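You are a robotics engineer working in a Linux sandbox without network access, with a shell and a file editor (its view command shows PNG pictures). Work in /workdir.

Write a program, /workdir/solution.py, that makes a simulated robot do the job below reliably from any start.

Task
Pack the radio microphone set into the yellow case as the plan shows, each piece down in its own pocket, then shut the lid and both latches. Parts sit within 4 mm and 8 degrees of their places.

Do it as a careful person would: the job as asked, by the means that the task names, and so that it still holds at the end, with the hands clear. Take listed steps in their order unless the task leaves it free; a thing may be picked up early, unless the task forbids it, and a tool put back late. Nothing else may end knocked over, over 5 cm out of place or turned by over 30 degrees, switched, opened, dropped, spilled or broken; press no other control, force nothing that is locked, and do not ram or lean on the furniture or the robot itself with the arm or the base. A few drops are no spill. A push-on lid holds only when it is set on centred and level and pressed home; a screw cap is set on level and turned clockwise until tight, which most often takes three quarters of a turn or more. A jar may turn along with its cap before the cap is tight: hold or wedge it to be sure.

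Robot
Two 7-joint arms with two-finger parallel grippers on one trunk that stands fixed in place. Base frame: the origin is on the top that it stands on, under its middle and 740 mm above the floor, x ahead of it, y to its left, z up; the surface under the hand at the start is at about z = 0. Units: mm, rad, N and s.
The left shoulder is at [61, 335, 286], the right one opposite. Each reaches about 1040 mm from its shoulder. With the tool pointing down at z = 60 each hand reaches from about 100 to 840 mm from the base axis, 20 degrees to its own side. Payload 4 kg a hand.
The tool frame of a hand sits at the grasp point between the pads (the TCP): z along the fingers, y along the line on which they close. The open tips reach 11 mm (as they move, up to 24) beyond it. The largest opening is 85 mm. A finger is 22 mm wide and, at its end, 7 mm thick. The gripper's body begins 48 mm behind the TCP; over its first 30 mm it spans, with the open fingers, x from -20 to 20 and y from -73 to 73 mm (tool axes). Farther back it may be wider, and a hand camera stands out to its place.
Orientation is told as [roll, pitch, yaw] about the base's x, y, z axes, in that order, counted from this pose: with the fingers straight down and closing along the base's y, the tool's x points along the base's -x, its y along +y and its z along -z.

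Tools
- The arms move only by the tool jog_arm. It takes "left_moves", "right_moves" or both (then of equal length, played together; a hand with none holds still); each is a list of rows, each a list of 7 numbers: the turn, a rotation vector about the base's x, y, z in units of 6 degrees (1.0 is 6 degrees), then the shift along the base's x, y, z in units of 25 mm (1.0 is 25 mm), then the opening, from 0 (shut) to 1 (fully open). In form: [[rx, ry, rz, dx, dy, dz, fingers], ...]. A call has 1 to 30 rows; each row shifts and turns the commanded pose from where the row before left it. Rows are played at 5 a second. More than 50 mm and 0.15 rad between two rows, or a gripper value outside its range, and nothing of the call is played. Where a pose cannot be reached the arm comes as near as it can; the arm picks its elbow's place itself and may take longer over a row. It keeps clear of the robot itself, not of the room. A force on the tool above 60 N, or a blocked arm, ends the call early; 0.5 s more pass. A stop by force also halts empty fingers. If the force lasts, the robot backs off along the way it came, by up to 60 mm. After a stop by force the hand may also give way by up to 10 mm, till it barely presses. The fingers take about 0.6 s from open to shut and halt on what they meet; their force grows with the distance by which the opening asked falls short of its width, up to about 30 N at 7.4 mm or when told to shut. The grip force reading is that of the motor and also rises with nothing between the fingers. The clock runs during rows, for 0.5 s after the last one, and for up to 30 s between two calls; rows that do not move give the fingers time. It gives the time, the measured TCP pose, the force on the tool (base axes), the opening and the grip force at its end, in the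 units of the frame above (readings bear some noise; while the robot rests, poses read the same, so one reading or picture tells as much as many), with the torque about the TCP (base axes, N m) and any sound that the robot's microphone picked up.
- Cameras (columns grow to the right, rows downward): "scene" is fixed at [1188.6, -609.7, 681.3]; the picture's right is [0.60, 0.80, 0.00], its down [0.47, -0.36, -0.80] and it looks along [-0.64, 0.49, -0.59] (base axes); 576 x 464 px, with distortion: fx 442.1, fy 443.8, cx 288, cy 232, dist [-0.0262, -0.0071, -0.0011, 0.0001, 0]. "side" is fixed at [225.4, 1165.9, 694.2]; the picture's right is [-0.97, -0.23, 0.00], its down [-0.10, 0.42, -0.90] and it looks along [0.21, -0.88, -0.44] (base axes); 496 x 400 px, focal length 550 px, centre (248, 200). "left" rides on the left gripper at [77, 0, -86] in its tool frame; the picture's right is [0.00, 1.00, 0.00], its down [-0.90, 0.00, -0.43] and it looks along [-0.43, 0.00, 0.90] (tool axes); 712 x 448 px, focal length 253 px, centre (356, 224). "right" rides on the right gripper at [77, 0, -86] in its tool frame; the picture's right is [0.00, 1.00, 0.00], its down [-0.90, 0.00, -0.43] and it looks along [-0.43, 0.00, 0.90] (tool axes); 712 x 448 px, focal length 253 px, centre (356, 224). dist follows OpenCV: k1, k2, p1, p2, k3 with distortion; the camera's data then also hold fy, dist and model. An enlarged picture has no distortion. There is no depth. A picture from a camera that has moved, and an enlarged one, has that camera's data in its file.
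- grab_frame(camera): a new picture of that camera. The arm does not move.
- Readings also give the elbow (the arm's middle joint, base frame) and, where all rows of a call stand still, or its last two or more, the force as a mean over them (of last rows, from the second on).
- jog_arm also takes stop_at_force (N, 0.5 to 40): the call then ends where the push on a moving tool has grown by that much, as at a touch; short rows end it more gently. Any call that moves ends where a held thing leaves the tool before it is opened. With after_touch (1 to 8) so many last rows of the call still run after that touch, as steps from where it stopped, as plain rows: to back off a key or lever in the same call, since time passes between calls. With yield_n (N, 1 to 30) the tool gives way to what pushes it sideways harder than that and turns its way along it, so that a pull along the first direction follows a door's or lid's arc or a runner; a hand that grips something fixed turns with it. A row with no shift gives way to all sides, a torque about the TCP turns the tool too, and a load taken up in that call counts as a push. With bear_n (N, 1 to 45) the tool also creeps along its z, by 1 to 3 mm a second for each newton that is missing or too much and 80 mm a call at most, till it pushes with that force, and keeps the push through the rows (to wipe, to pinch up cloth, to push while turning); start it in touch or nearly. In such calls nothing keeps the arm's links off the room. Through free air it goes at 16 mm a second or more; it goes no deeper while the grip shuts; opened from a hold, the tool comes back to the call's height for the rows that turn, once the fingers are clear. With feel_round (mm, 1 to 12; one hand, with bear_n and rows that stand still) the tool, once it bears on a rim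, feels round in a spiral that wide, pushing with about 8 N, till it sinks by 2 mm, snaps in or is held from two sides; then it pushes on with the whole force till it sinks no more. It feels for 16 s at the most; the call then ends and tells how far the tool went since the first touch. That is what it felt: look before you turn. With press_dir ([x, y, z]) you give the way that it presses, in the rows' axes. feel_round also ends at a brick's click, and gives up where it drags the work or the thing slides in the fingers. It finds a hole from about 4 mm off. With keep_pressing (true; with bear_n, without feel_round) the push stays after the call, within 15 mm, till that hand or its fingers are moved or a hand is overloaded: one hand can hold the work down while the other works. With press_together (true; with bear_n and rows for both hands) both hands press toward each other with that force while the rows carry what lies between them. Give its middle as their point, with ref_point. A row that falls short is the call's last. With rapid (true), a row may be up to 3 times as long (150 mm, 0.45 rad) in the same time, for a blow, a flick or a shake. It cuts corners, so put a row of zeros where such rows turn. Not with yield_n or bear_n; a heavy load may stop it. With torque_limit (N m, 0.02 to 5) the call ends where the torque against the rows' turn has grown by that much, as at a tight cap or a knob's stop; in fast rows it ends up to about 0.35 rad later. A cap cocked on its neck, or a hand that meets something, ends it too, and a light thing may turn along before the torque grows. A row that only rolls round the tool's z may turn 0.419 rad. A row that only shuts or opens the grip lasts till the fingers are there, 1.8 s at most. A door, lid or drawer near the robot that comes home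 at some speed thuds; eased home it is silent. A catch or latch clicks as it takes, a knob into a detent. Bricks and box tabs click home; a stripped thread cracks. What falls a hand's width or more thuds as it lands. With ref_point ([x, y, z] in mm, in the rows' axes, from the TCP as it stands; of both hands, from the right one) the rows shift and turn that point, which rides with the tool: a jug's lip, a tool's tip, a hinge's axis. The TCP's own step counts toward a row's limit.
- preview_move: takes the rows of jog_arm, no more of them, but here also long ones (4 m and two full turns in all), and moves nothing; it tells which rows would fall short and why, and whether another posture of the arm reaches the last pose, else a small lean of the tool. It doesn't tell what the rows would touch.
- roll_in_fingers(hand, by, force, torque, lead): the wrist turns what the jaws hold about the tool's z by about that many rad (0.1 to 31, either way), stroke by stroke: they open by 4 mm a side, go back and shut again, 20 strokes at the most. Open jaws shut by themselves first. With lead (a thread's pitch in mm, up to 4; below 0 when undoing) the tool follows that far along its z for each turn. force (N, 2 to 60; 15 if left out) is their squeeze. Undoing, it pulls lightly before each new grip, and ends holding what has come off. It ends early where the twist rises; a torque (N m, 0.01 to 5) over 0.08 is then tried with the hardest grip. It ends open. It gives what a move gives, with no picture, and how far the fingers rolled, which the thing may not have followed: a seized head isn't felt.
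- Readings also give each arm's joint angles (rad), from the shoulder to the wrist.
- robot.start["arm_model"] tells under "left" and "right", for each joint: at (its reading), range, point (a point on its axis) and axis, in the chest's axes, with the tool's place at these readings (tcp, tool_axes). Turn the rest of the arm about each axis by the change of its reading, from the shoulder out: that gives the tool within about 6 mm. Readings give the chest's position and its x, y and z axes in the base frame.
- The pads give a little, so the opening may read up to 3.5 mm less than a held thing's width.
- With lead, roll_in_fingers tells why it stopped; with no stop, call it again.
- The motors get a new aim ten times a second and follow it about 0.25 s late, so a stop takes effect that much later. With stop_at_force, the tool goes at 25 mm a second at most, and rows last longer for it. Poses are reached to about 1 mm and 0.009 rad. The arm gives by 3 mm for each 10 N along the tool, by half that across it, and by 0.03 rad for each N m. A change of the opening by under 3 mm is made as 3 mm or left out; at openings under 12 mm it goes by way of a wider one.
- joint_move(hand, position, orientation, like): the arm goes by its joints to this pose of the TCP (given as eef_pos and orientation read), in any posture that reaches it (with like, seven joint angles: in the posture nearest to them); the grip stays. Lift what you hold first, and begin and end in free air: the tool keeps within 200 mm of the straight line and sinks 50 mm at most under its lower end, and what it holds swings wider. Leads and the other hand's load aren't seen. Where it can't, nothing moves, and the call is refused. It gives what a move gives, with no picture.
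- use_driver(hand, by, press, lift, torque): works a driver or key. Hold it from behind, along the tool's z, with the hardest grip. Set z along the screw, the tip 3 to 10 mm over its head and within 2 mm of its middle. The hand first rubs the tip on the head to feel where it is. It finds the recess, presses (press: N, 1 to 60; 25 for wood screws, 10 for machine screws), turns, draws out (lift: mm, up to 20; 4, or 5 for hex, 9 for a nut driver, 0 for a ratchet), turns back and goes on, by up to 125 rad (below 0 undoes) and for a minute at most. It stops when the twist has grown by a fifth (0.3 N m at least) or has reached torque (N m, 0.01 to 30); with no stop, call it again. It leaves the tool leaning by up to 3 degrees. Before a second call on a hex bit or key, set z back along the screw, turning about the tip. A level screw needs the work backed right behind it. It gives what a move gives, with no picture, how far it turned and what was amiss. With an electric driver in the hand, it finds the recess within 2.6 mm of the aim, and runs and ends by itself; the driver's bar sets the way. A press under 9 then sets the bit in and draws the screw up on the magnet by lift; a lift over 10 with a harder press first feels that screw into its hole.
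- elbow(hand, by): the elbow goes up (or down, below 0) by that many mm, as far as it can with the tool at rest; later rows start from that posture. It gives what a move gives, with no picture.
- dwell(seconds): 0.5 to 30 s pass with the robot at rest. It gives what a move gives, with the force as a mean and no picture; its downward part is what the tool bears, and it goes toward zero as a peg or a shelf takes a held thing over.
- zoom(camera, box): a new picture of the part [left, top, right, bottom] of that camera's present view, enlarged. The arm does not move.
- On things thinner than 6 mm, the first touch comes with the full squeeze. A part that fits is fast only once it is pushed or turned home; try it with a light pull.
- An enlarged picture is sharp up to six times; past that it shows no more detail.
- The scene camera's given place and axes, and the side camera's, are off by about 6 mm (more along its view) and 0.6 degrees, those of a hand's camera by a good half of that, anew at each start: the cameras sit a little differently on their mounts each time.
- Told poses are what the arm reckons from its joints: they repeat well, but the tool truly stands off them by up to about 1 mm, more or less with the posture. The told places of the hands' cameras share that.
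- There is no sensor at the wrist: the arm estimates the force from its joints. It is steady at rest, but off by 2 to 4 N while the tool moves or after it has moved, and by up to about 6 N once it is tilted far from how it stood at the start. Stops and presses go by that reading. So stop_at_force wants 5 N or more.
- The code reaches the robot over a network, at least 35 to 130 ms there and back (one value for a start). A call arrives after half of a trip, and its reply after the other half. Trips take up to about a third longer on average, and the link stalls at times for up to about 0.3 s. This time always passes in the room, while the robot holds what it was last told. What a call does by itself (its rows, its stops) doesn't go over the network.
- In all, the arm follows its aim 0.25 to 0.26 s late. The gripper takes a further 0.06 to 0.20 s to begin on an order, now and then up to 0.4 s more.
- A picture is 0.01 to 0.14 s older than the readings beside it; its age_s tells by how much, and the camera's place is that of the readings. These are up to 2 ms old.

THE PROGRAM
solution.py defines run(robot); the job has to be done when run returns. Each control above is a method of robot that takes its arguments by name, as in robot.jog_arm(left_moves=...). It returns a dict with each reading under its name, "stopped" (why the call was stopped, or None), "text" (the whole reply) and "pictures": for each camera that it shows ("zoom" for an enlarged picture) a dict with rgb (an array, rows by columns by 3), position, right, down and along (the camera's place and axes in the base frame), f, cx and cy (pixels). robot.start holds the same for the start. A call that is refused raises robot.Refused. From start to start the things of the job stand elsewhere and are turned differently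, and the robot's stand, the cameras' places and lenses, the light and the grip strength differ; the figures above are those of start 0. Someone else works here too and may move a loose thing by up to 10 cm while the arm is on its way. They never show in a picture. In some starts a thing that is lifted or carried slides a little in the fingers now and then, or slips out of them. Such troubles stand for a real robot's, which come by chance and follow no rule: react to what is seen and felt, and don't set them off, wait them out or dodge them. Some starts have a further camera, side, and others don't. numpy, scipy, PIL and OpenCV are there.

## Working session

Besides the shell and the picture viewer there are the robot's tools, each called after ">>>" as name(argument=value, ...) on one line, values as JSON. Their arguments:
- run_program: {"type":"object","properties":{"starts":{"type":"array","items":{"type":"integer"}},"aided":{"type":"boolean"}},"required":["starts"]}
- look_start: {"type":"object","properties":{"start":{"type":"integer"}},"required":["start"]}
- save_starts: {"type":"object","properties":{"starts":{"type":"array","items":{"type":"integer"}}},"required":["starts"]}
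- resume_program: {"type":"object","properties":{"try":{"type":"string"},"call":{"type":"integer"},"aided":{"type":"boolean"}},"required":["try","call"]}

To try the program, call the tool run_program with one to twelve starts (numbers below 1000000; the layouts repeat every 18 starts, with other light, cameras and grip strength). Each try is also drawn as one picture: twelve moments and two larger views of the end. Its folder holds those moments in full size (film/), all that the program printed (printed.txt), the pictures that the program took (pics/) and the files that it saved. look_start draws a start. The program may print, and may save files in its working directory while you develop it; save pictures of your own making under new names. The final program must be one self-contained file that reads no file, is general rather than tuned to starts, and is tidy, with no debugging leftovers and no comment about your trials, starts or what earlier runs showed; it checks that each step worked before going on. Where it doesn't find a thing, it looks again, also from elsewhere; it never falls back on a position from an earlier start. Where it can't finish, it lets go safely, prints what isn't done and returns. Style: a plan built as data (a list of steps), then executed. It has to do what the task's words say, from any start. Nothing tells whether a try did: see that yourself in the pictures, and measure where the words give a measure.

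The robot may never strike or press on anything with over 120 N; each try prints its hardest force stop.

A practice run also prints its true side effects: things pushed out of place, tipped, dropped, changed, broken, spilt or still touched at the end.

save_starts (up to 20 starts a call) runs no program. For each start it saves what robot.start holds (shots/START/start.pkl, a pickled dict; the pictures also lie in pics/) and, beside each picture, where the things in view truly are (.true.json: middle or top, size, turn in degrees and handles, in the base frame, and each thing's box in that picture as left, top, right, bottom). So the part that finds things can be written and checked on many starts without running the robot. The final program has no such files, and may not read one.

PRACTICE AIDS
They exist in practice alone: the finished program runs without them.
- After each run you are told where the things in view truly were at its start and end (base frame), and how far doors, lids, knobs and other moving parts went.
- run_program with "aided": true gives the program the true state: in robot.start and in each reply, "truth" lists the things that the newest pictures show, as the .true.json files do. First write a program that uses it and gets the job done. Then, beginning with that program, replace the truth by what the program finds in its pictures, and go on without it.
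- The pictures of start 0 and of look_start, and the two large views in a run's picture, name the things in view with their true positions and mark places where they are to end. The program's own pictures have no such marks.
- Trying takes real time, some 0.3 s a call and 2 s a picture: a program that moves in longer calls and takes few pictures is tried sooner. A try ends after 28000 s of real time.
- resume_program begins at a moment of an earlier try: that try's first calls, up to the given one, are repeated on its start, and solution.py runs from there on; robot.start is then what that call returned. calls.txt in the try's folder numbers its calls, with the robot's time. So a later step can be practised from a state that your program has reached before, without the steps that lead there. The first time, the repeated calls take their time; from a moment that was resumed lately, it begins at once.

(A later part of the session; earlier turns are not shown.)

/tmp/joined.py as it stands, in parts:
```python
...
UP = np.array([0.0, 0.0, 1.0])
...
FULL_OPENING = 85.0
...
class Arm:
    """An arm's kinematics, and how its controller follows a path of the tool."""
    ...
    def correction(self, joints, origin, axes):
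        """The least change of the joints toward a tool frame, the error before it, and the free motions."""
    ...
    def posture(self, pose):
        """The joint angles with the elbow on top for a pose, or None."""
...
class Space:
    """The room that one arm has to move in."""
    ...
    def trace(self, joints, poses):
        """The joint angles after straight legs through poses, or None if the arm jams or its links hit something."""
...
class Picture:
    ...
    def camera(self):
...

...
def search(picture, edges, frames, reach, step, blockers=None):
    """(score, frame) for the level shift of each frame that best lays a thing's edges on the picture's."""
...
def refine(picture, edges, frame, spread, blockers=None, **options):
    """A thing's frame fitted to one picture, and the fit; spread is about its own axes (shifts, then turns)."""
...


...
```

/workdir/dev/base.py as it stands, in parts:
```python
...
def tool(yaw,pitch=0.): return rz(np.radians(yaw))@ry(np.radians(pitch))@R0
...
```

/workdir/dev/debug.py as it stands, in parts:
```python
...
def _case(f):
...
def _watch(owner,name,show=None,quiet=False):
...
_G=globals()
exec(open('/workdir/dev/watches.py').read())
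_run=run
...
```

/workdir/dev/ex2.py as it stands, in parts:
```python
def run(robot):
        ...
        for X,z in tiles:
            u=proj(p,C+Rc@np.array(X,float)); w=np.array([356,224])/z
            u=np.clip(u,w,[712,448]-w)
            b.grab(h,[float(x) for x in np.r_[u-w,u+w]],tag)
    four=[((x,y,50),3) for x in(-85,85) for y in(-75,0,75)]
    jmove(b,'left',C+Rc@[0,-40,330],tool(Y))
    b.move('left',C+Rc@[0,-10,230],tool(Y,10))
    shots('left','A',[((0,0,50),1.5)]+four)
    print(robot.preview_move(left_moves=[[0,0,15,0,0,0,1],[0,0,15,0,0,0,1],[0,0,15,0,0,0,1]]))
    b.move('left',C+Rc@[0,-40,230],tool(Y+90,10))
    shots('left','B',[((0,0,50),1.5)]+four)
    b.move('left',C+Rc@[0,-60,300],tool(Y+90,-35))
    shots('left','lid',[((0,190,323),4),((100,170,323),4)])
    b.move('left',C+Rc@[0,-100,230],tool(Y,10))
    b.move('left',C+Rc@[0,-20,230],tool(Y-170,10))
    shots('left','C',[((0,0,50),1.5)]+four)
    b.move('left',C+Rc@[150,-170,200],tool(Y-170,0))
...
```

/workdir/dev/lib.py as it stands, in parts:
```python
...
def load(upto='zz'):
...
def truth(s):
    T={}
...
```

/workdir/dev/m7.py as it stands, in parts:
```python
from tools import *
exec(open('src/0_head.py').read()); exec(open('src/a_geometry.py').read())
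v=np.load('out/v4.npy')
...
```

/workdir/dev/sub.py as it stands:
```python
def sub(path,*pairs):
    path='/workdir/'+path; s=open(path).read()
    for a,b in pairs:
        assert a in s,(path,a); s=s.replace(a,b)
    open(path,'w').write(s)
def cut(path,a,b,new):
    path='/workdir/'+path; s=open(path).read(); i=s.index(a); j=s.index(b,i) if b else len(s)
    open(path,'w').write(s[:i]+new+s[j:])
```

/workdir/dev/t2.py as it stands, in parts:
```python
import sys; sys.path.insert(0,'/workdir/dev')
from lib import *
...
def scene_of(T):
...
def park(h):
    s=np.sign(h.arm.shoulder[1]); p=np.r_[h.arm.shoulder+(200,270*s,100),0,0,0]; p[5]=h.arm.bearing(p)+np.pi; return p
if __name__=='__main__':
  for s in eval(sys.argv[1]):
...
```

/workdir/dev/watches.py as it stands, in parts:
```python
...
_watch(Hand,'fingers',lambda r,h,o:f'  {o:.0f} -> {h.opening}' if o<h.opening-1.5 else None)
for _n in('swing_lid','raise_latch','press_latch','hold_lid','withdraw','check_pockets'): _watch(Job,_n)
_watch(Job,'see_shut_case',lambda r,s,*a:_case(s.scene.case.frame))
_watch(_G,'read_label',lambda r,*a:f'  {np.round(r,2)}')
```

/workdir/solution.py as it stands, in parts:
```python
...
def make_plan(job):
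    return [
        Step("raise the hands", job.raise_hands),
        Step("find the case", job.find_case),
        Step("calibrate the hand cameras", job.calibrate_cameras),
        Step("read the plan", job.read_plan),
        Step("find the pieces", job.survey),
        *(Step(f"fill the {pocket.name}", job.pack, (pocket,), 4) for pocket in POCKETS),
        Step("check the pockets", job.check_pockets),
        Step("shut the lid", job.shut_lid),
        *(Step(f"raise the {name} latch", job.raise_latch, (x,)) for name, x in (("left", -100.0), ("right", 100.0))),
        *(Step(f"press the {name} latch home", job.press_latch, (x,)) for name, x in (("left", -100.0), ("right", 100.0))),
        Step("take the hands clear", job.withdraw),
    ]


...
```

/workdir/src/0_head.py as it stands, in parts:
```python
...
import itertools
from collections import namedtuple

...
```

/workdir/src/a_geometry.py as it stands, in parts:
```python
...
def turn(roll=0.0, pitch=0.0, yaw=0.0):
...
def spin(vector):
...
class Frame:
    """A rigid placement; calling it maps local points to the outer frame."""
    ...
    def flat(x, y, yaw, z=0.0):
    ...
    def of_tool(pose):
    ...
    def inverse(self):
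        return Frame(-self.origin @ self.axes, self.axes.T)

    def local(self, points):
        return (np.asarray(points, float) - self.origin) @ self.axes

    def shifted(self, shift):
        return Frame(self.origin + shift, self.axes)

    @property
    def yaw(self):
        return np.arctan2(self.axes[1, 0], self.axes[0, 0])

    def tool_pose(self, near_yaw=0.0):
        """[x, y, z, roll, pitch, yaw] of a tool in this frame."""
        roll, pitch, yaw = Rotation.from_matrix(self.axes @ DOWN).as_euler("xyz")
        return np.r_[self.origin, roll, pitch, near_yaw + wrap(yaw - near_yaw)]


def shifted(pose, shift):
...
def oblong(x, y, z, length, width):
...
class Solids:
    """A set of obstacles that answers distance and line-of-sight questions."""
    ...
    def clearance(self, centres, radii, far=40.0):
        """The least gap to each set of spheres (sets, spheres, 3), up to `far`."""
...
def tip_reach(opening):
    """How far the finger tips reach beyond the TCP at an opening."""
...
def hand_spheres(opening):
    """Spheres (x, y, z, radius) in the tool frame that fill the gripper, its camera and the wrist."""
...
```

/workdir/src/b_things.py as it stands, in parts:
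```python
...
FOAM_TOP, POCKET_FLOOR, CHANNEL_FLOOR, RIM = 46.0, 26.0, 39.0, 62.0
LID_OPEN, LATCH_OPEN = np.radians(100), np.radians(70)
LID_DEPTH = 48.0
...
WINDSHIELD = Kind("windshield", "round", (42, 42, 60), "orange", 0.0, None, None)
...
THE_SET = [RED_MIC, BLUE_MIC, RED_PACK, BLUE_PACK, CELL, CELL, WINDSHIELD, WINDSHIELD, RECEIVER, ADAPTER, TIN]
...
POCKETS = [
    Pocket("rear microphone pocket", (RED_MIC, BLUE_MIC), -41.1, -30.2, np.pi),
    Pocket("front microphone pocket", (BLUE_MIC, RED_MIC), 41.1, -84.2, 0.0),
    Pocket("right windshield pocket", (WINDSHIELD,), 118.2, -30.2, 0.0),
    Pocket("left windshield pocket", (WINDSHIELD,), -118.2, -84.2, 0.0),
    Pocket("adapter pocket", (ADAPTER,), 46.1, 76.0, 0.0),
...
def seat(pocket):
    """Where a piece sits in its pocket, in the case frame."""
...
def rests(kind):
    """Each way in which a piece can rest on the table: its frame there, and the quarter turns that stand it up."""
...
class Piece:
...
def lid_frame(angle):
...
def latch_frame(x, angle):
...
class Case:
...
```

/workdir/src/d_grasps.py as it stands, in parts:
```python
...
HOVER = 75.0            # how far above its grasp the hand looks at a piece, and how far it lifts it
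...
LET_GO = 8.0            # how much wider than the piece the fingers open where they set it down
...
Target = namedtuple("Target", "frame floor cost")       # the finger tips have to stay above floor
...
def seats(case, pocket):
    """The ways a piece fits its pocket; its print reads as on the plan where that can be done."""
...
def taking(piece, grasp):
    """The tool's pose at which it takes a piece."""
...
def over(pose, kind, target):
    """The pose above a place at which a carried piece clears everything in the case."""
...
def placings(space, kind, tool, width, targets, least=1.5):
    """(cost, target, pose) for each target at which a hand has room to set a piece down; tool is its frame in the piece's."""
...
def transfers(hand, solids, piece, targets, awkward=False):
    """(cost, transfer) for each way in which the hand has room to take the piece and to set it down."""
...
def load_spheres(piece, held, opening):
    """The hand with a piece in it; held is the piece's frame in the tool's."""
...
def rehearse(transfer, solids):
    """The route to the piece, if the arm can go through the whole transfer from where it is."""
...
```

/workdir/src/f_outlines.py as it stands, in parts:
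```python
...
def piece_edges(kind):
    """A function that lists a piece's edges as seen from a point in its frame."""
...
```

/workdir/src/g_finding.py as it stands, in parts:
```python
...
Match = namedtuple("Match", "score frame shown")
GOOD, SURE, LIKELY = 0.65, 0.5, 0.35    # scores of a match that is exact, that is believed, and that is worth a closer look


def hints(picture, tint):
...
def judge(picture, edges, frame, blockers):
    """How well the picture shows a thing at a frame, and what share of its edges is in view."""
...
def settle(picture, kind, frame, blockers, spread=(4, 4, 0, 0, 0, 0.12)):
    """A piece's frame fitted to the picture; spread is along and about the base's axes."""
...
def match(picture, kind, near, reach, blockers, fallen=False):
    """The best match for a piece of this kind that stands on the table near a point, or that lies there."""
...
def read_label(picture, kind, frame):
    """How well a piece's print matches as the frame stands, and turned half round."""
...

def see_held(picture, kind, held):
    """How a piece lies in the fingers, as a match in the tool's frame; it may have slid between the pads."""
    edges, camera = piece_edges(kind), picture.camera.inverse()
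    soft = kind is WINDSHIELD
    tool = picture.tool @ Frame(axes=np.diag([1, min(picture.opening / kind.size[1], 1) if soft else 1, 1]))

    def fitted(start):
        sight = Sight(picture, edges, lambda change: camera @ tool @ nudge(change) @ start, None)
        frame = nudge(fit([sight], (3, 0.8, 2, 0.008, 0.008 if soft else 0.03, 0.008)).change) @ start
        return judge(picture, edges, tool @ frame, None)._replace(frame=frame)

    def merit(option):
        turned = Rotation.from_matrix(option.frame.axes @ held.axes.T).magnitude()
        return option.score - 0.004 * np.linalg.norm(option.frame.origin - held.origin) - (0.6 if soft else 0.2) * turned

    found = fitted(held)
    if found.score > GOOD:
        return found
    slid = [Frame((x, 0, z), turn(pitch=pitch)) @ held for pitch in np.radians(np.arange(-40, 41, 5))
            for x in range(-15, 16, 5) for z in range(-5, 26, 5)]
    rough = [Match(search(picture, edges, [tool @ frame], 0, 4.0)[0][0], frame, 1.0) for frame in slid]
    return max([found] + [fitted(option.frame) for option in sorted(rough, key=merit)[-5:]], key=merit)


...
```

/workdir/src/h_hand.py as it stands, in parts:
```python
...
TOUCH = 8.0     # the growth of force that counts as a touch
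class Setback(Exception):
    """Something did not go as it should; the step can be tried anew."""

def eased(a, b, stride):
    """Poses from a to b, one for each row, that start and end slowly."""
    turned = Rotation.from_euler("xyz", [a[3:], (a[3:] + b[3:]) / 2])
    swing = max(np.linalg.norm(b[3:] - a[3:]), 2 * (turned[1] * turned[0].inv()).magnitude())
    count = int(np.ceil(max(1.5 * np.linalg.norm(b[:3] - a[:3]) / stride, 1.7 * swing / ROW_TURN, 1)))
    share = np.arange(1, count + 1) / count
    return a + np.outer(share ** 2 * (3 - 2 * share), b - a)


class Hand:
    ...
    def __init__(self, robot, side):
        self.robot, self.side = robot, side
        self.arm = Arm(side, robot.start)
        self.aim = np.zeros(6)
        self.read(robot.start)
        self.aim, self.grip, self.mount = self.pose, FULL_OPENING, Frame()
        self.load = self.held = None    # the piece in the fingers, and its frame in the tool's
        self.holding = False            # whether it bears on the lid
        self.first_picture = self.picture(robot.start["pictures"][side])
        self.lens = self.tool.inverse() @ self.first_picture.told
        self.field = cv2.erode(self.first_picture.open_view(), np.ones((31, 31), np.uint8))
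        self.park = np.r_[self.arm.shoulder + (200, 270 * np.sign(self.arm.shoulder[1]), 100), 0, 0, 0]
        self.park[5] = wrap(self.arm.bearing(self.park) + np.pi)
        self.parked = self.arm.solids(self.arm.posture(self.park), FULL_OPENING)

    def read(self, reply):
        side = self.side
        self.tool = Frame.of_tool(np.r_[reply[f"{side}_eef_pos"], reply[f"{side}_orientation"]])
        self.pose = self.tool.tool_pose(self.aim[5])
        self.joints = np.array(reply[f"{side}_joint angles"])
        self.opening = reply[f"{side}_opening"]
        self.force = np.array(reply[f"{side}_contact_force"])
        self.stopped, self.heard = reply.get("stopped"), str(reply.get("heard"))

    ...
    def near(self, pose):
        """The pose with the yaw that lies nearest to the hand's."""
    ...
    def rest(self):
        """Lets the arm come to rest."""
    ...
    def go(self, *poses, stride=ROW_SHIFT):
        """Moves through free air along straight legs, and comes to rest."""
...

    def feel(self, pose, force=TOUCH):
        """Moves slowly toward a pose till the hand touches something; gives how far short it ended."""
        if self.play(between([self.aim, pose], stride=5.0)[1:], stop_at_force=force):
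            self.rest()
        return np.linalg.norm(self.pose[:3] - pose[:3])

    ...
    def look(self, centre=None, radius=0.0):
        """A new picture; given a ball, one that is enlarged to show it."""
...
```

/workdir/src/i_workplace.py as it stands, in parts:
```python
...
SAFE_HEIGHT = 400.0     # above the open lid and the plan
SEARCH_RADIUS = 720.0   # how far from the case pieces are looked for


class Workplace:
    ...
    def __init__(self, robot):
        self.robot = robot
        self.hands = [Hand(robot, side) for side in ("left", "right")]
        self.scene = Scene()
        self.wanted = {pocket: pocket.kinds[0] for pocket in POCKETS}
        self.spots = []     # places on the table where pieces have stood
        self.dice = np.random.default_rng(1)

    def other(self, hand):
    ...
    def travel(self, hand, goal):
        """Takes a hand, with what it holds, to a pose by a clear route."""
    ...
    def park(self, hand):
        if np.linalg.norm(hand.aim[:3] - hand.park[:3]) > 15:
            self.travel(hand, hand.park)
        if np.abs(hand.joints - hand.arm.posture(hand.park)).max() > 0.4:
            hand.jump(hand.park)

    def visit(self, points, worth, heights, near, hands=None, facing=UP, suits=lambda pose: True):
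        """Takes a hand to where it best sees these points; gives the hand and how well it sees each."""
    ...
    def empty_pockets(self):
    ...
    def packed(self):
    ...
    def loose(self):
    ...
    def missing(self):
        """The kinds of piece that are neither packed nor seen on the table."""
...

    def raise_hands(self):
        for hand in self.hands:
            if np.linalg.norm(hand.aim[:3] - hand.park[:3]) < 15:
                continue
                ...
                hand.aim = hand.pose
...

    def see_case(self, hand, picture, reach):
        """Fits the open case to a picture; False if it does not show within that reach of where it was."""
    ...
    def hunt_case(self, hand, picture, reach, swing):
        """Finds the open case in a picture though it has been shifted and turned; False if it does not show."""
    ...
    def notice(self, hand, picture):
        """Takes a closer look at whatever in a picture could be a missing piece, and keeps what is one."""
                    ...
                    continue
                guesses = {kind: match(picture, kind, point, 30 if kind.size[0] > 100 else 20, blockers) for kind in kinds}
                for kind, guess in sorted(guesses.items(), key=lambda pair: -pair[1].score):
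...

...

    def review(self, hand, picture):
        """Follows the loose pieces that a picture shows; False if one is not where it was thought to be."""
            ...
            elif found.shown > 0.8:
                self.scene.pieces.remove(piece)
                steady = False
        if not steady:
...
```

```bash
cd /workdir && cat > src/j_packing.py <<'E'
# ---------------------------------------------------------------- moving the pieces

FOAM_SQUEEZE = 6.0      # how far a windshield is squashed to hold it


class Mover(Workplace):
    """Takes pieces up, and sets them down in a pocket or on the table."""

    def choose(self, pieces, targets, awkward=False, suits=lambda target: True):
        """The cheapest transfer of one of the pieces that an arm can go through, with the route to it, or None."""
        options = []
        for piece, hand in itertools.product(pieces, self.hands):
            solids = self.scene.solids(piece) + self.other(hand).parked
            options += [(cost + hand.idle, transfer, solids) for cost, transfer in transfers(hand, solids, piece, targets, awkward)]
        failed = Counter()
        for _ in range(min(len(options), 30)):
            _, transfer, solids = options.pop(np.argmin([cost + failed[t.grasp.frame] + failed[t.target.frame] for cost, t, _ in options]))
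            if not suits(transfer.target):
                failed[transfer.target.frame] += 100
                continue
            route = rehearse(transfer, solids)
            if route:
                return transfer, route
            failed[transfer.grasp.frame] += 2
            failed[transfer.target.frame] += 0.5
        return None

    def places(self, piece):
        """Targets on the freest spots of the table, at which the piece is no farther from upright than now."""
        spots, skin = np.array(self.spots), piece.skin()
        room = Solids(self.scene.solids(piece)[1:])
        gaps = room.clearance(spots[:, None] + 30 * UP, 0, far=200)
        targets = [Target(Frame.flat(*spots[index, :2], self.scene.case.frame.yaw + yaw) @ frame, 2.0, 20 * turns - gaps[index] / 40)
                   for index in np.argsort(-gaps)[:4] for yaw in np.radians(range(0, 360, 45))
                   for frame, turns in rests(piece.kind) if turns <= piece.turns]
        return [target for target in targets if room.clearance(target.frame(skin[:, :3])[None], skin[:, 3])[0] > 10]

    def make_sure(self, hand, piece):
        """Looks anew at the piece under the hand, and at those around it."""
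        picture = hand.look()
        if not self.review(hand, picture):
            raise Setback("something on the table has moved")
        if judge(picture, piece_edges(piece.kind), piece.frame, self.blockers(hand, piece)).score < SURE:
            self.lose(piece)
            raise Setback(f"the {piece.kind.name} is not where it was")

    def take(self, transfer, route):
        """Goes over the piece, grips it and lifts it."""
        hand, piece, grasp = transfer[:3]
        self.park(self.other(hand))
        hand.grip = transfer.opening
        hand.go(*route.poses)
        self.make_sure(hand, piece)
        pose = hand.near(taking(piece, grasp))
        hover = shifted(pose, HOVER * transfer.rise)
        hand.go(shifted(pose, 45 * transfer.rise))
        if hand.feel(pose) > 4:
            hand.go(hover, stride=20)
            raise Setback(f"the fingers touched something at the {piece.kind.name}")
        soft = piece.kind is WINDSHIELD
        hand.fingers(grasp.width - FOAM_SQUEEZE if soft else 0)
        if not -4 - soft * FOAM_SQUEEZE < hand.opening - grasp.width < 2.5:
            hand.fingers(transfer.opening)
            hand.go(hover, stride=20)
            raise Setback(f"the fingers missed the {piece.kind.name}")
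        hand.load, hand.held, hand.span = piece, grasp.frame.inverse(), grasp.width
        hand.go(hover, stride=20)

    def watch_load(self, hand):
        """Sees how the piece lies in the fingers; gives the picture."""
        picture, piece = hand.look(), hand.load
        found = see_held(picture, piece.kind, hand.held)
        piece.frame = hand.tool @ found.frame
        if hand.opening < hand.span - FOAM_SQUEEZE - 4 or found.score < LIKELY and piece.kind is WINDSHIELD:
            hand.load = None
            self.lose(piece)
            raise Setback(f"the {piece.kind.name} has slipped out of the fingers")
        if found.score < LIKELY:
            raise Setback(f"the {piece.kind.name} does not show in the fingers")
        hand.held = found.frame
        return picture

    def follow_case(self, hand, picture, reach=4.0):
        """Sees where the open case stands; False if the hand had to rise to find it."""
        if self.see_case(hand, picture, reach):
            return True
        self.travel(hand, np.r_[hand.aim[:2], max(hand.aim[2], 260), hand.aim[3:]])
        picture = hand.look()
        if not (self.see_case(hand, picture, 6) or self.hunt_case(hand, picture, 130, 0.8)):
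            raise Setback("the case is not where it was")
        return False

    def placing(self, hand, target):
        """The pose at which a hand sets its load on a target, as it now lies in the fingers."""
        piece = hand.load
        for _, _, pose in placings(Space(hand.arm, self.solids(hand, piece)), piece.kind, hand.held.inverse(), hand.span, [target], -1):
            return hand.near(pose)
        raise Setback(f"the {piece.kind.name} has slid too far in the fingers")

    def let_go(self, hand):
        """Opens the fingers a little and draws them up clear of the piece."""
        hand.load = None
        hand.fingers(hand.span + LET_GO)
        hand.go(shifted(hand.aim, HOVER * UP), stride=25)

    def insert(self, hand, target, pocket):
        """Carries the piece over its pocket, lines it up by sight and lowers it till it sits."""
        case, piece = self.scene.case, hand.load
        place = case.frame.inverse() @ target.frame
        clear = (FOAM_TOP + 6 - place.origin[2] + piece.kind.size[2] / 2) * UP

        def put():
            return self.placing(hand, target._replace(frame=case.frame @ place))

        for _ in range(5):
            self.travel(hand, over(put(), piece.kind, target))
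            if not self.follow_case(hand, self.watch_load(hand)):
                continue
            self.travel(hand, over(put(), piece.kind, target))
            hand.go(shifted(put(), clear), stride=20)
            if not self.follow_case(hand, self.watch_load(hand), 2.5):
                continue
            hand.go(shifted(put(), clear), stride=10)
            if hand.feel(shifted(put(), -0.7 * UP)) < 5:
                break
            hand.go(shifted(put(), clear), stride=10)
        else:
            raise Setback(f"the {piece.kind.name} does not go into the {pocket.name}")
        piece.pocket, piece.seat = pocket, place
        self.let_go(hand)
        picture = hand.look()
        if self.follow_case(hand, picture) and not self.sits(hand, picture, piece):
            self.lose(piece)
            raise Setback(f"the {piece.kind.name} does not sit in the {pocket.name}")

    def sits(self, hand, picture, piece):
        """Whether the picture shows a piece down in its pocket."""
        place = self.scene.case.frame @ piece.seat
        found = settle(picture, piece.kind, place, self.blockers(hand, piece), (1.5, 1.5, 3, 0.03, 0.03, 0.03))
        self.last_seen = found
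        return found.score > SURE and np.linalg.norm(found.frame.origin - place.origin) < 4

    def set_down(self, hand, target):
        """Sets the piece that a hand holds on the table, and sees how it stands there."""
        piece = hand.load
        self.travel(hand, over(self.placing(hand, target), piece.kind, target))
        self.watch_load(hand)
        put = self.placing(hand, target)
        hand.go(over(put, piece.kind, target), shifted(put, 15 * UP), stride=25)
        if hand.feel(shifted(put, -3 * UP)) > 12:
            hand.go(over(put, piece.kind, target), stride=25)
            self.spots = [spot for spot in self.spots if np.linalg.norm(spot[:2] - target.frame.origin[:2]) > 30] or self.spots
            raise Setback(f"something is in the way of the {piece.kind.name}")
        piece.frame = target.frame
        self.let_go(hand)
        self.lose(piece)

    def put_away(self, hand):
        """Sets the piece that a hand holds on the best free spot that it can get to."""
        piece = hand.load
        self.watch_load(hand)
        space = Space(hand.arm, self.solids(hand, piece))
        options = placings(space, piece.kind, hand.held.inverse(), hand.span, self.places(piece))
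        options.sort(key=lambda option: option[0] + 5 * abs(option[2][4]) + np.linalg.norm(option[2][:3] - hand.aim[:3]) / 100)
        for _, target, put in options[:25]:
            if space.route(hand.joints, hand.aim, over(put, piece.kind, target), load_spheres(piece, hand.held, hand.span), loaded=True):
                return self.set_down(hand, target)
        raise Setback(f"there is no place for the {piece.kind.name}")

    def free_hands(self):
        """Has the hands set down what they hold."""
        for hand in self.hands:
            for _ in range(3):
                if hand.load:
                    attempt(f"set the {hand.load.kind.name} down", self.put_away, hand)
E
python - <<'E'
import sys; sys.path.insert(0,'/workdir/dev')
from sub import *
sub('src/0_head.py',('from collections import namedtuple','from collections import Counter, namedtuple'))
sub('src/h_hand.py',('''def eased(''','''def attempt(name, action, *arguments):
    """Whether an action went through; tells of the setback if not."""
    try:
        action(*arguments)
    except Setback as setback:
        print(f"{name}: {setback}")
        return False
    return True


def eased('''),
('''        self.load = self.held = None    # the piece in the fingers, and its frame in the tool's
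        self.holding = False            # whether it bears on the lid
''','''        self.load = self.held = self.span = None    # the piece in the fingers, its frame in the tool's and its width there
        self.pressing = False                       # whether it bears on the lid
'''),
('''    def read(self, reply):''','''    @property
    def idle(self):
        return np.linalg.norm(self.aim[:3] - self.park[:3]) < 15

    def read(self, reply):'''))
sub('src/i_workplace.py',('if np.linalg.norm(hand.aim[:3] - hand.park[:3]) > 15:','if not hand.idle:'),('if np.linalg.norm(hand.aim[:3] - hand.park[:3]) < 15:','if hand.idle:'),
('''        self.dice = np''','''        self.lost = []      # where pieces were last seen that are now missing
        self.dice = np'''),
('''    def raise_hands(self):''','''    def lose(self, piece):
        """Forgets where a piece is, so that it is looked for anew."""
        self.scene.pieces.remove(piece)
        self.lost.append(piece.frame.origin)

    def raise_hands(self):'''),
('''                self.scene.pieces.remove(piece)
                steady = False''','''                self.lose(piece)
                steady = False'''))
cut('src/i_workplace.py','                guesses = {kind','    def review(','''                for fallen in (False, True) if any(np.linalg.norm((point - last)[:2]) < FALL_REACH for last in self.lost) else (False,):
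                    guesses = [(match(picture, kind, point, 30 if kind.size[0] > 100 else 20, blockers, fallen), kind) for kind in kinds]
                    if any(self.identify(hand, kind, guess.frame) for guess, kind in sorted(guesses, key=lambda pair: -pair[0].score)
                           if guess.score > LIKELY + 0.1 * (tint == "pale") and guess.shown > 0.75):
                        break

    def identify(self, hand, kind, guess):
        """Keeps a piece if an enlarged picture shows it where it is guessed to be; its print tells which way round it is."""
        picture, blockers = hand.look(guess.origin, max(kind.size) / 2 + 25), self.blockers(hand)
        standing = match(picture, kind, guess.origin, 12, blockers)
        lying = match(picture, kind, guess.origin, 20, blockers, fallen=True) if self.lost else Match(0.0, None, 0.0)
        ahead, back = read_label(picture, kind, standing.frame) if kind.text else (standing.score - lying.score + 0.5, 0)
        if standing.score > SURE and standing.shown > 0.75 and max(ahead, back) > LEGIBLE:
            frame = standing.frame @ Frame.flat(0, 0, np.pi * (back > ahead))
            self.spots += [frame.origin * (1, 1, 0)] * (not self.lost)
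        elif lying.score > GOOD and lying.shown > 0.75:
            frame = top_of(picture, kind, lying.frame)
        else:
            return False
        self.scene.pieces.append(Piece(kind, frame))
        return True

    def sweep(self, around, reach, heights, views):
        """Looks over a part of the table, from where it shows most that is not yet seen, till no piece is missing."""
        steps = np.linspace(-reach, reach, 31)
        cells = np.array([(around[0] + x, around[1] + y, 40) for x in steps for y in steps if np.hypot(x, y) < reach])
        unseen = np.exp(-2 * (np.linalg.norm((cells - around)[:, :2], axis=1) / reach) ** 2)
        for _ in range(views):
            if not self.missing():
                return
            gaps = Solids(self.scene.solids()[1:]).clearance(cells[:, None], 0, far=500)
            hand, shares = self.visit(cells, unseen * (gaps > 15) * np.exp(-(gaps / 200) ** 2) + 1e-9, heights, heights[1] + 30)
            self.notice(hand, hand.look())
            unseen = unseen * (1 - 0.9 * shares)

    def survey(self):
        """Looks for the missing pieces: first where they were last seen, then all over the table."""
        for last in self.lost[::-1]:
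            self.sweep(last, FALL_REACH, (200, 300), 2)
        self.sweep(self.scene.case.frame.origin, SEARCH_RADIUS, (230, SAFE_HEIGHT), 8)
        if self.missing():
            raise Setback("not found: " + ", ".join(kind.name for kind in self.missing()))
        self.lost = []

''')
sub('src/i_workplace.py',('pieces are looked for\n','pieces are looked for\nFALL_REACH = 250.0      # how far from where it was last seen a piece may lie fallen\n'))
sub('src/g_finding.py',('def see_held(','''def top_of(picture, kind, frame):
    """The frame of a fallen piece, with its ends swapped where the print, or the lack of it, tells so."""
    if not kind.text:
        return frame
    swap = Frame(axes=turn(roll=np.pi))
    facing = frame if frame.local(picture.camera.origin)[2] > 0 else frame @ swap
    spins = np.radians(range(0, 180, 10) if kind.form == "round" else [0])
    legible = max(max(read_label(picture, kind, facing @ Frame.flat(0, 0, angle))) for angle in spins) > LEGIBLE
    return facing if legible else facing @ swap


def see_held('''),
('and that is worth a closer look\n','and that is worth a closer look\nLEGIBLE = 0.45                          # the score of a print that is believed\n'))
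E
cat > src/k_closing.py <<'E'
# ---------------------------------------------------------------- lid and latches

TAB_WIDTH, LATCH_WIDTH = 70.0, 36.0
LID_TOP = RIM + LID_DEPTH
LID_BALANCED = np.radians(76)       # where the lid's weight stands over its hinge
LATCH_RAISED = np.radians(25)
HOLD_DOWN, MOST_PUSH = 35.0, 47.0
HOLD_OPENING = 42.0


class Closer(Mover):
    """Works the lid and the latches."""

    def over_case(self, points, side):
        """The poses at points of the case frame with the fingers down, closing along the hinge; side turns the wrist half round."""
        frame = self.scene.case.frame
        return [np.r_[frame(point), 0, 0, frame.yaw + side * np.pi / 2] for point in points]

    def approach(self, hand, points, opening, other_arm, touched):
        """A route to the first of some points, the poses through them all and the joints at their end, or None."""
        solids = self.scene.solids() + other_arm
        room = Space(hand.arm, [solid for solid in solids if solid.name != touched])
        for side in (1, -1):
            path = self.over_case(points, side)
            route = Space(hand.arm, solids).route(hand.joints, hand.aim, path[0], hand_spheres(max(opening, hand.opening)))
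            if route:
                path = [np.r_[pose[:5], route.poses[-1][5]] for pose in path]
                joints = room.trace(route.joints, path)
                if joints is not None and Space(hand.arm, other_arm).gaps(np.array(path), hand_spheres(opening)).min() > 15:
                    return route, path, joints
        return None

    def reach(self, points, opening, touched):
        """Takes whichever hand can follow some points to the first of them; gives the hand and its poses."""
        for hand in sorted(self.hands, key=lambda hand: hand.idle):
            way = self.approach(hand, points, opening, self.other(hand).parked, touched)
            if way:
                self.park(self.other(hand))
                hand.grip = opening
                hand.go(*way[0].poses)
                return hand, way[1]
        raise Setback(f"no hand gets to the {touched}")

    def swing_lid(self, angle):
        """Pinches the lid's tab and leads the lid round to an angle, easing it home if that is 0."""
        case = self.scene.case
        points = [lid_frame(a)((0, -269.6, 26)) + 7 * UP for a in np.linspace(case.lid, angle, int(abs(angle - case.lid) / 0.06) + 2)]
        hand, (above, *arc) = self.reach([points[0] + 45 * UP, *points], FULL_OPENING, "lid")
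        touched = hand.feel(arc[0]) > 4
        if not touched:
            hand.fingers(TAB_WIDTH - 6)
        if touched or abs(hand.opening - TAB_WIDTH) > 3:
            hand.fingers(FULL_OPENING)
            hand.go(above, stride=20)
            raise Setback("the fingers missed the lid's tab")
        through = hand.play(np.array(arc[1:] if angle else arc[1:-2]))
        if through and not angle:
            hand.rest()
            through = hand.feel(arc[-1], stride=2.0) < 14
        _, y, z = case.frame.local(hand.pose[:3])
        case.lid = angle if through else np.arctan2(z - RIM - 7, 125 - y) - np.arctan2(26, 269.6)
        hand.fingers(FULL_OPENING)
        hand.go(shifted(hand.aim, 50 * UP), stride=25)
        if not through:
            raise Setback("the lid did not go all the way")

    def see_shut_case(self):
        case = self.scene.case
        points = case.frame(oblong(0, 0, LID_TOP + 8, 330, 250))
        hand, _ = self.visit(points, np.ones(4), (300, 380), 400)
        picture = hand.look()
        frames = [case.frame @ Frame.flat(0, 0, yaw) for yaw in np.radians(np.arange(-6, 7, 2))]
        frame = search(picture, shut_case_edges, frames, 24, 4)[0][1]
        frame, found = refine(picture, shut_case_edges, frame, (4, 4, 0, 0, 0, 0.03))
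        self.last_fit = found
        if found.support < 0.5:
            raise Setback("the case does not look shut")
        case.frame = frame

    def shut_lid(self):
        if self.scene.case.lid > 0:
            self.swing_lid(0)
        self.see_shut_case()

    def raise_latch(self, x):
        """Pinches an open latch and turns it up against the lid's rim."""
        case = self.scene.case
        points = [latch_frame(x, a)((0, -17, 54)) + 12 * UP for a in np.linspace(case.latches[x], LATCH_RAISED, 10)]
        hand, (above, *arc) = self.reach([np.r_[points[0][:2], 160], *points], LATCH_WIDTH + 20, "latch")
        hand.go(shifted(arc[0], 45 * UP))
        through = hand.feel(arc[0]) < 4
        if through:
            hand.fingers(LATCH_WIDTH - 6)
            through = abs(hand.opening - LATCH_WIDTH) < 3 and hand.play(np.array(arc[1:]))
        hand.fingers(LATCH_WIDTH + 20)
        hand.go(np.r_[hand.aim[:2], above[2:]], stride=25)
        if not through:
            self.see_shut_case()
            raise Setback("the fingers missed the latch")
        case.latches[x] = LATCH_RAISED

    def share_latch(self, x):
        """A way for one hand to bear on the lid, and one for the other to push a latch meanwhile."""
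        height = LID_TOP + tip_reach(HOLD_OPENING)
        push = [(x, y, z) for y, z in ((-196, 160), (-196, 88), (-178, 88), (-165, 88))]
        for (along, back), holder in itertools.product(((x / 2, 50), (0, 50), (x / 2, 95), (0, 95), (-x / 2, 70)), self.hands[::-1]):
            pusher = self.other(holder)
            hold = self.approach(holder, [(along, back, height + z) for z in (40, 12, -8)], HOLD_OPENING, pusher.parked, "lid")
            way = hold and self.approach(pusher, push, 0.0, holder.arm.solids(hold[2], HOLD_OPENING), "latch")
            if way:
                return holder, hold, pusher, way
        raise Setback("the hands do not both get to the case")

    def press_latch(self, x):
        """One hand bears on the lid so that the case stays put; the other presses a raised latch till it clicks."""
        case = self.scene.case
        self.withdraw()
        holder, (route, (_, low, deep), _), pusher, (way_in, (above, back, touch, _), _) = self.share_latch(x)
        holder.grip = HOLD_OPENING
        holder.go(*route.poses)
        holder.go(low, stride=15)
        holder.pressing = True
        if not 2 < holder.feel(deep) < 14:
            raise Setback("the lid is not down")
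        holder.play(np.tile(holder.aim, (5, 1)), bear_n=HOLD_DOWN, keep_pressing=True)
        pusher.grip = 0.0
        pusher.go(*way_in.poses)
        pusher.go(back, stride=25)
        unloaded, inward = pusher.force, case.frame.axes[:, 1]
        pusher.play(eased(back, touch, 8))
        for _ in range(16):
            pusher.play(np.linspace(pusher.aim, shifted(pusher.aim, 3 * inward), 3)[1:])
            if "click" in pusher.heard or pusher.stopped or (unloaded - pusher.force) @ inward > MOST_PUSH:
                break
        clicked = "click" in pusher.heard
        pusher.go(back, above, stride=25)
        if not clicked:
            self.withdraw()
            self.see_shut_case()
            raise Setback("the latch did not click")
        case.latches[x] = 0.0

    def withdraw(self):
        """Parks both hands, one that bears on the lid last."""
        for hand in sorted(self.hands, key=lambda hand: hand.pressing):
            if hand.pressing:
                hand.pressing, hand.aim = False, hand.pose
                goal = shifted(hand.aim, 60 * UP)
                hand.play(eased(hand.aim, goal, 20))
                hand.go(goal, stride=20)
            self.park(hand)
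E
cat > src/l_job.py <<'E'
# ---------------------------------------------------------------- the job

class Job(Closer):
    """Decides how each pocket gets its piece."""

    def pack_directly(self, pieces, pocket, seats, awkward=False):
        """Moves one of the pieces straight into the pocket; False if no hand can."""
        chosen = self.choose(pieces, seats, awkward)
        if chosen:
            self.take(*chosen)
            self.insert(chosen[0].hand, chosen[0].target, pocket)
        return bool(chosen)

    def restage(self, piece, seats, lid=LID_OPEN, awkward=False):
        """Moves a piece to a free spot from which it can go on, with the lid at an angle meanwhile; False if no hand can."""
        case, solids = self.scene.case, self.scene.solids(piece)

        def leads_on(target):
            moved = Piece(piece.kind, target.frame)
            onward = [place for place in self.places(moved) if Piece(piece.kind, place.frame).turns < moved.turns] if moved.turns else seats
            return any(transfers(hand, solids + self.other(hand).parked, moved, onward) for hand in self.hands)

        case.lid = lid
        chosen = self.choose([piece], self.places(piece), awkward, leads_on)
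        case.lid = LID_OPEN
        if chosen and lid != LID_OPEN:
            self.swing_lid(lid)
            self.withdraw()
            chosen = self.choose([piece], self.places(piece), awkward, leads_on)
        if chosen:
            self.take(*chosen)
            self.set_down(chosen[0].hand, chosen[0].target)
        return bool(chosen)

    def pack(self, pocket, patient):
        """Fills a pocket; unless patient, it leaves it for later where the piece cannot go straight in."""
        for _ in range(6):
            if pocket not in self.empty_pockets():
                return
            self.free_hands()
            if self.scene.case.lid != LID_OPEN:
                self.swing_lid(LID_OPEN)
            self.survey()
            pieces = [piece for piece in self.loose() if piece.kind is self.wanted[pocket]]
            worst = max(pieces, key=lambda piece: piece.turns)
            either_way = seats(self.scene.case.frame, pocket)
            as_planned = [target for target in either_way if not target.cost]
            if worst.turns and self.restage(worst, as_planned):
                continue
            standing = [piece for piece in pieces if not piece.turns]
            if self.pack_directly(standing, pocket, as_planned) or not patient:
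                return
            if not (not worst.turns and self.restage(worst, as_planned)
                    or self.pack_directly(standing, pocket, either_way)
                    or self.restage(worst, either_way, LID_BALANCED)
                    or self.restage(worst, either_way, awkward=True)
                    or self.restage(worst, either_way, LID_BALANCED, awkward=True)):
                break
        if pocket in self.empty_pockets():
            raise Setback(f"no hand has room to move the {self.wanted[pocket].name}")

    def check_pockets(self):
        """Sees each piece in its pocket once more, and packs anew any that is out of place."""
        for pocket in self.empty_pockets():
            self.pack(pocket, True)
        unseen = self.packed()
        for _ in range(3):
            points = np.array([self.scene.case.frame(piece.seat((0, 0, piece.kind.size[2] / 2 + 3))) for piece in unseen])
            hand, _ = self.visit(points, np.ones(len(points)), (200, 300), 300)
            picture = hand.look(points.mean(0), 170)
            if self.follow_case(hand, picture):
                unseen = [piece for piece in unseen if not self.sits(hand, picture, piece)]
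            if not unseen:
                return
        for piece in unseen:
            self.lose(piece)
        raise Setback("out of place: " + ", ".join(piece.kind.name for piece in unseen))

    def give_up(self):
        """Lets go safely of whatever the hands hold, and takes them clear."""
        self.free_hands()
        for hand in self.hands:
            if hand.load:
                hand.feel(np.r_[hand.aim[:2], 20, hand.aim[3:]])
                attempt("let go", self.let_go, hand)
        attempt("take the hands clear", self.withdraw)
E
cat > src/z_plan.py <<'E'
# ---------------------------------------------------------------- the plan

Step = namedtuple("Step", "name action arguments tries needed", defaults=((), 3, True))


def make_plan(job):
    latches = (("left", -100.0), ("right", 100.0))
    return [
        Step("raise the hands", job.raise_hands),
        Step("find the case", job.find_case),
        Step("calibrate the hand cameras", job.calibrate_cameras),
        Step("read the plan", job.read_plan),
        Step("find the pieces", job.survey),
        *(Step(f"fill the {pocket.name} if that is easy", job.pack, (pocket, False), 4, needed=False) for pocket in POCKETS),
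        *(Step(f"fill the {pocket.name}", job.pack, (pocket, True), 4) for pocket in POCKETS),
        Step("check the pockets", job.check_pockets),
        Step("shut the lid", job.shut_lid),
        *(Step(f"raise the {name} latch", job.raise_latch, (x,)) for name, x in latches),
        *(Step(f"press the {name} latch home", job.press_latch, (x,)) for name, x in latches),
        Step("take the hands clear", job.withdraw),
    ]


def run(robot):
    job = Job(robot)
    plan = make_plan(job)
    for index, step in enumerate(plan):
        if not any(attempt(step.name, step.action, *step.arguments) for _ in range(step.tries)) and step.needed:
            job.give_up()
            print("Not done:", ", ".join(later.name for later in plan[index:]))
            return
    print("The set is packed, and the lid and both latches are shut.")
E
python - <<'E'
import sys; sys.path.insert(0,'/workdir/dev')
from sub import *
sub('src/h_hand.py',('def feel(self, pose, force=TOUCH):','def feel(self, pose, stride=5.0):'),('stride=5.0)[1:], stop_at_force=force)','stride)[1:], stop_at_force=TOUCH)'))
s=open('/workdir/dev/watches.py').read().replace('Packer','Mover').replace("for _n in('swing_lid','raise_latch','press_latch','hold_lid','withdraw','check_pockets'): _watch(Job,_n)","for _n in('swing_lid','raise_latch','press_latch','withdraw'): _watch(Closer,_n)\n_watch(Job,'check_pockets')\n_watch(Job,'restage',lambda r,s,p,*a,**k:f'stage {r} {p.kind.name}')\n_watch(Mover,'set_down',lambda r,s,h,t:f'stage at {t.frame.origin.round()}')\n_watch(Mover,'put_away',quiet=True)\n_watch(Mover,'watch_load',quiet=True)\n_watch(Job,'pack',quiet=True)").replace("_watch(Job,'see_shut_case',lambda r,s,*a:_case(s.scene.case.frame))","_watch(Closer,'see_shut_case',lambda r,s,*a:f'{s.last_fit.support:.2f}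 '+_case(s.scene.case.frame))")
open('/workdir/dev/watches.py','w').write(s)
E
cat > dev/fake.py <<'E'
# offline run of the planning with a kinematic robot and perfect sight
import sys; sys.path.insert(0,'/workdir/dev')
from lib import *
import time
globals().update(load())
from t2 import scene_of
class Fake:
    Refused=KeyError
    def __init__(s,start):
        s.start=start; s.arms={n:Arm(n,start) for n in('left','right')}; s.q={}; s.pose={}; s.open={n:85. for n in s.arms}; s.width={n:0 for n in s.arms}; s.t=0
    def reply(s,**k):
        d={}
        for n in s.arms: d.update({n+'_eef_pos':s.pose[n][:3],n+'_orientation':s.pose[n][3:],n+'_joint angles':s.q[n],n+'_opening':max(s.open[n],s.width[n]),n+'_contact_force':[0,0,0]})
        return {**d,**k}
    def dwell(s,seconds): s.t+=seconds+.5; return s.reply()
    def joint_move(s,hand,position,orientation,like): s.q[hand]=np.array(like); s.pose[hand]=np.r_[position,orientation]; s.t+=3; return s.reply()
    def jog_arm(s,**k):
        n='left' if 'left_moves' in k else 'right'; a=s.arms[n]; f=Frame.of_tool(s.pose[n])
        for r in np.array(k[n+'_moves']):
            assert np.linalg.norm(r[3:6])<=2 and np.linalg.norm(r[:3])*np.radians(6)<=.15,r
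            for i in range(3):
                f=Frame(f.origin+r[3:6]*25/3,spin(r[:3]*np.radians(6)/3)@f.axes)
                for _ in range(2): s.q[n]=s.q[n]+a.correction(s.q[n],f.origin,f.axes)[0]
            s.open[n]=r[6]*85; s.t+=.2
        s.t+=.7; s.pose[n]=f.tool_pose(); return s.reply(heard='click')
def job_for(s,jitter=None,say=True):
    start=pickle.load(open(f'/workdir/shots/{s%18}/start.pkl','rb')); r=Fake(start); j=Job(r); j.scene=G['Scene'](); sc=scene_of(truth(s))
    j.scene.case=Case(Frame(sc.case.frame.origin,sc.case.frame.axes)); j.scene.board=Frame(sc.board.origin,sc.board.axes)
    j.scene.pieces=[Piece(next(k for k in THE_SET if k.name==p.kind.name),Frame(p.frame.origin,p.frame.axes)) for p in sc.pieces]
    j.spots=[p.frame.origin*(1,1,0) for p in j.scene.pieces]; j.notes=[]
    for h in j.hands: r.q[h.side]=h.arm.posture(h.park); r.pose[h.side]=h.park
    for h in j.hands: h.aim=h.park; h.read(r.reply())
    j.make_sure=lambda h,p:None; j.follow_case=lambda *a:True; j.sits=lambda *a:True; j.lose=lambda p:None; j.see_shut_case=lambda:None; j.survey=lambda:None
    def wl(h): h.load.frame=h.tool@h.held
    j.watch_load=wl
    for h in j.hands:
        h.look=lambda *a:None
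        def fingers(o,h=h,f=h.fingers):
            r.width[h.side]=j.next_width if o<h.opening-1 else 0; f(o)
        h.fingers=fingers
        def feel(p,h=h,f=h.feel,**k):
            if h.pressing: f(shifted(p,8*UP)); return 8
            return f(p,**k)
        h.feel=feel
    def wrap_(name,pre):
        f=getattr(j,name)
        def g(*a,**k): pre(*a,**k); return f(*a,**k)
        setattr(j,name,g)
    def tk(t,route):
        j.next_width=t.grasp.width; p=taking(t.piece,t.grasp)
        j.notes.append(f"{t.piece.kind.name[-4:]}:{t.hand.side[0]}{np.degrees(p[4]):.0f}{'F' if t.target.cost==9 else ''}{'T' if t.grasp.twist else ''}{'W' if t.grasp.width>t.piece.kind.size[1] else ''}"+(f'/{t.piece.turns}' if t.piece.turns else ''))
    wrap_('take',tk); wrap_('set_down',lambda h,t:j.notes.append('(stage)'))
    wrap_('swing_lid',lambda a:(setattr(j,'next_width',70),j.notes.append(f'LID{np.degrees(a):.0f}')))
    wrap_('raise_latch',lambda a:setattr(j,'next_width',36))
    f=j.share_latch
    def sl(x):
        o=f(x); j.notes.append(f'hold {o[0].side[0]}{j.scene.case.frame.local(o[1][1][0][:3])[:2].round()}'); return o
    j.share_latch=sl
    return j
def play(j,steps=None):
    for st in steps or [st for st in make_plan(j)[5:] if st.name!='check the pockets']:
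        if not any(attempt(st.name,st.action,*st.arguments) for _ in range(min(st.tries,2))) and st.needed: return False
    return True
if __name__=='__main__':
    for s in eval(sys.argv[1]):
        t0=time.time(); j=job_for(s); ok=play(j); print(s,ok,' '.join(j.notes),f'{j.robot.t:.0f}s cpu {time.time()-t0:.0f}',flush=True)
E
python dev/build.py; cd dev;  (python fake.py "range(0,9)" > /tmp/a.txt 2>&1 & python fake.py "range(9,18)" > /tmp/b.txt 2>&1; wait); cat /tmp/a.txt /tmp/b.txt | cut -c1-260
```

```text
2131 lines
0 True hone:r-2 hone:l-2 ield:l0 ield:r0 pter:r0 iver:r0 cell:r0 cell:r-35 pack:r0 pack:r0 LID76  tin:l-12 (stage) LID100  tin:l12 LID0 hold r[-50.  50.] hold r[50. 50.] 625s cpu 28
press the left latch home: the hands do not both get to the case
press the left latch home: the hands do not both get to the case
1 False hone:r-14 hone:l-2 ield:r0 ield:r0 pter:r0  tin:r0 iver:r0 cell:r0 cell:r0 pack:r0 pack:r0 LID0 465s cpu 15
2 True hone:r-2 hone:l-2 ield:r0 ield:r0 pter:r0  tin:r0 iver:r0 cell:r0 cell:r0 pack:r0 pack:r0 LID0 hold r[-50.  50.] hold r[50. 50.] 527s cpu 10
fill the adapter pocket: no hand has room to move the mains adapter
fill the adapter pocket: no hand has room to move the mains adapter
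3 False hone:r-2 hone:l-2 ield:l-12 ield:r0  tin:r0 iver:r12 cell:r0 cell:r-12 pack:r0 pack:r0 340s cpu 14
4 True hone:r-25 hone:l-2 ield:l-12 ield:r0 pter:r12  tin:r0 iver:r0 cell:r0 cell:r0 pack:r0 pack:r0 LID0 hold r[-50.  50.] hold r[50. 50.] 547s cpu 11
press the left latch home: the hands do not both get to the case
press the left latch home: the hands do not both get to the case
5 False hone:r-14 hone:l-2 ield:l0 ield:l24 pter:l0  tin:l0 iver:r0 cell:r0 cell:r0 pack:r0 pack:r12 LID0 442s cpu 18
6 True hone:r-2 hone:l-14 ield:l0 ield:r0 pter:r12  tin:r0 iver:r0 cell:r0 cell:r0 pack:r0 pack:r0 LID0 hold r[-50.  50.] hold r[50. 50.] 562s cpu 11
7 True hone:r-2 hone:r-2 ield:r0 ield:r0 pter:r-24  tin:r0 iver:r24 cell:r0W pack:r0 cell:l-24W (stage) cell:r0 LID76 pack:r-35W (stage) LID100 pack:r0 LID0 hold r[-50.  50.] hold r[50. 50.] 646s cpu 34
fill the inner belt pack pocket: no hand has room to move the blue belt pack
fill the inner belt pack pocket: no hand has room to move the blue belt pack
8 False hone:r-14 hone:l-14 ield:r0 ield:r0 pter:r0  tin:r0 iver:r0 cell:r0 cell:r0 pack:r-12 357s cpu 76
9 True hone:r-2 hone:l-2 ield:l0 ield:r0 pter:r-24  tin:r0 iver:r-12 cell:r12 cell:r0 pack:r-12 pack:r0 LID0 hold r[-50.  50.] hold r[50. 50.] 538s cpu 11
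10 True hone:r-2 hone:l-14 ield:l0 ield:r0 pter:r0  tin:l0 iver:r0 cell:r0 cell:r0 pack:r0 pack:r-24 LID0 hold r[-50.  50.] hold r[50. 50.] 576s cpu 11
press the left latch home: the hands do not both get to the case
press the left latch home: the hands do not both get to the case
11 False hone:r-14 hone:r-2 ield:r-12 ield:r12 pter:r0  tin:r0 iver:r0 cell:r0 cell:r0 pack:l-12 pack:r0 LID0 478s cpu 15
press the left latch home: the hands do not both get to the case
press the left latch home: the hands do not both get to the case
12 False hone:r-14 hone:l-2 ield:l0 ield:r0 pter:r24  tin:r0 iver:r0 cell:r0 cell:r-12W pack:r0 pack:r0 LID0 465s cpu 16
13 True hone:r-14 hone:l-2 ield:l0 ield:l12  tin:l0 iver:r0 cell:r-12W cell:r0 pack:r0 pack:r12 pter:r-12W (stage) pter:r24 LID0 hold r[-50.  50.] hold r[50. 50.] 608s cpu 13
14 True hone:r-14 hone:l-2 ield:l12 ield:r12 pter:r0  tin:r0 iver:r-45 cell:r0 pack:r0 pack:r0 cell:l-24 (stage) cell:l-12 LID0 hold r[-50.  50.] hold r[50. 50.] 597s cpu 12
15 True hone:r-2 hone:l-14 ield:l0 ield:r0 pter:r0  tin:r0 iver:r0 cell:r0 cell:r12 pack:r0 pack:r0 LID0 hold r[-50.  50.] hold r[50. 50.] 572s cpu 12
16 True hone:r-14 hone:l-14 ield:l0 ield:r-12 pter:r0  tin:r-12 iver:r0 cell:r0 cell:r0 pack:r0 pack:r0 LID0 hold r[-50.  50.] hold r[50. 50.] 542s cpu 12
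press the left latch home: the hands do not both get to the case
press the left latch home: the hands do not both get to the case
17 False hone:r-25 hone:l-2 ield:l0 ield:r-24 pter:r0  tin:r0 iver:r0 cell:r0 cell:r0 pack:r0 pack:r-12 LID0 492s cpu 17
```

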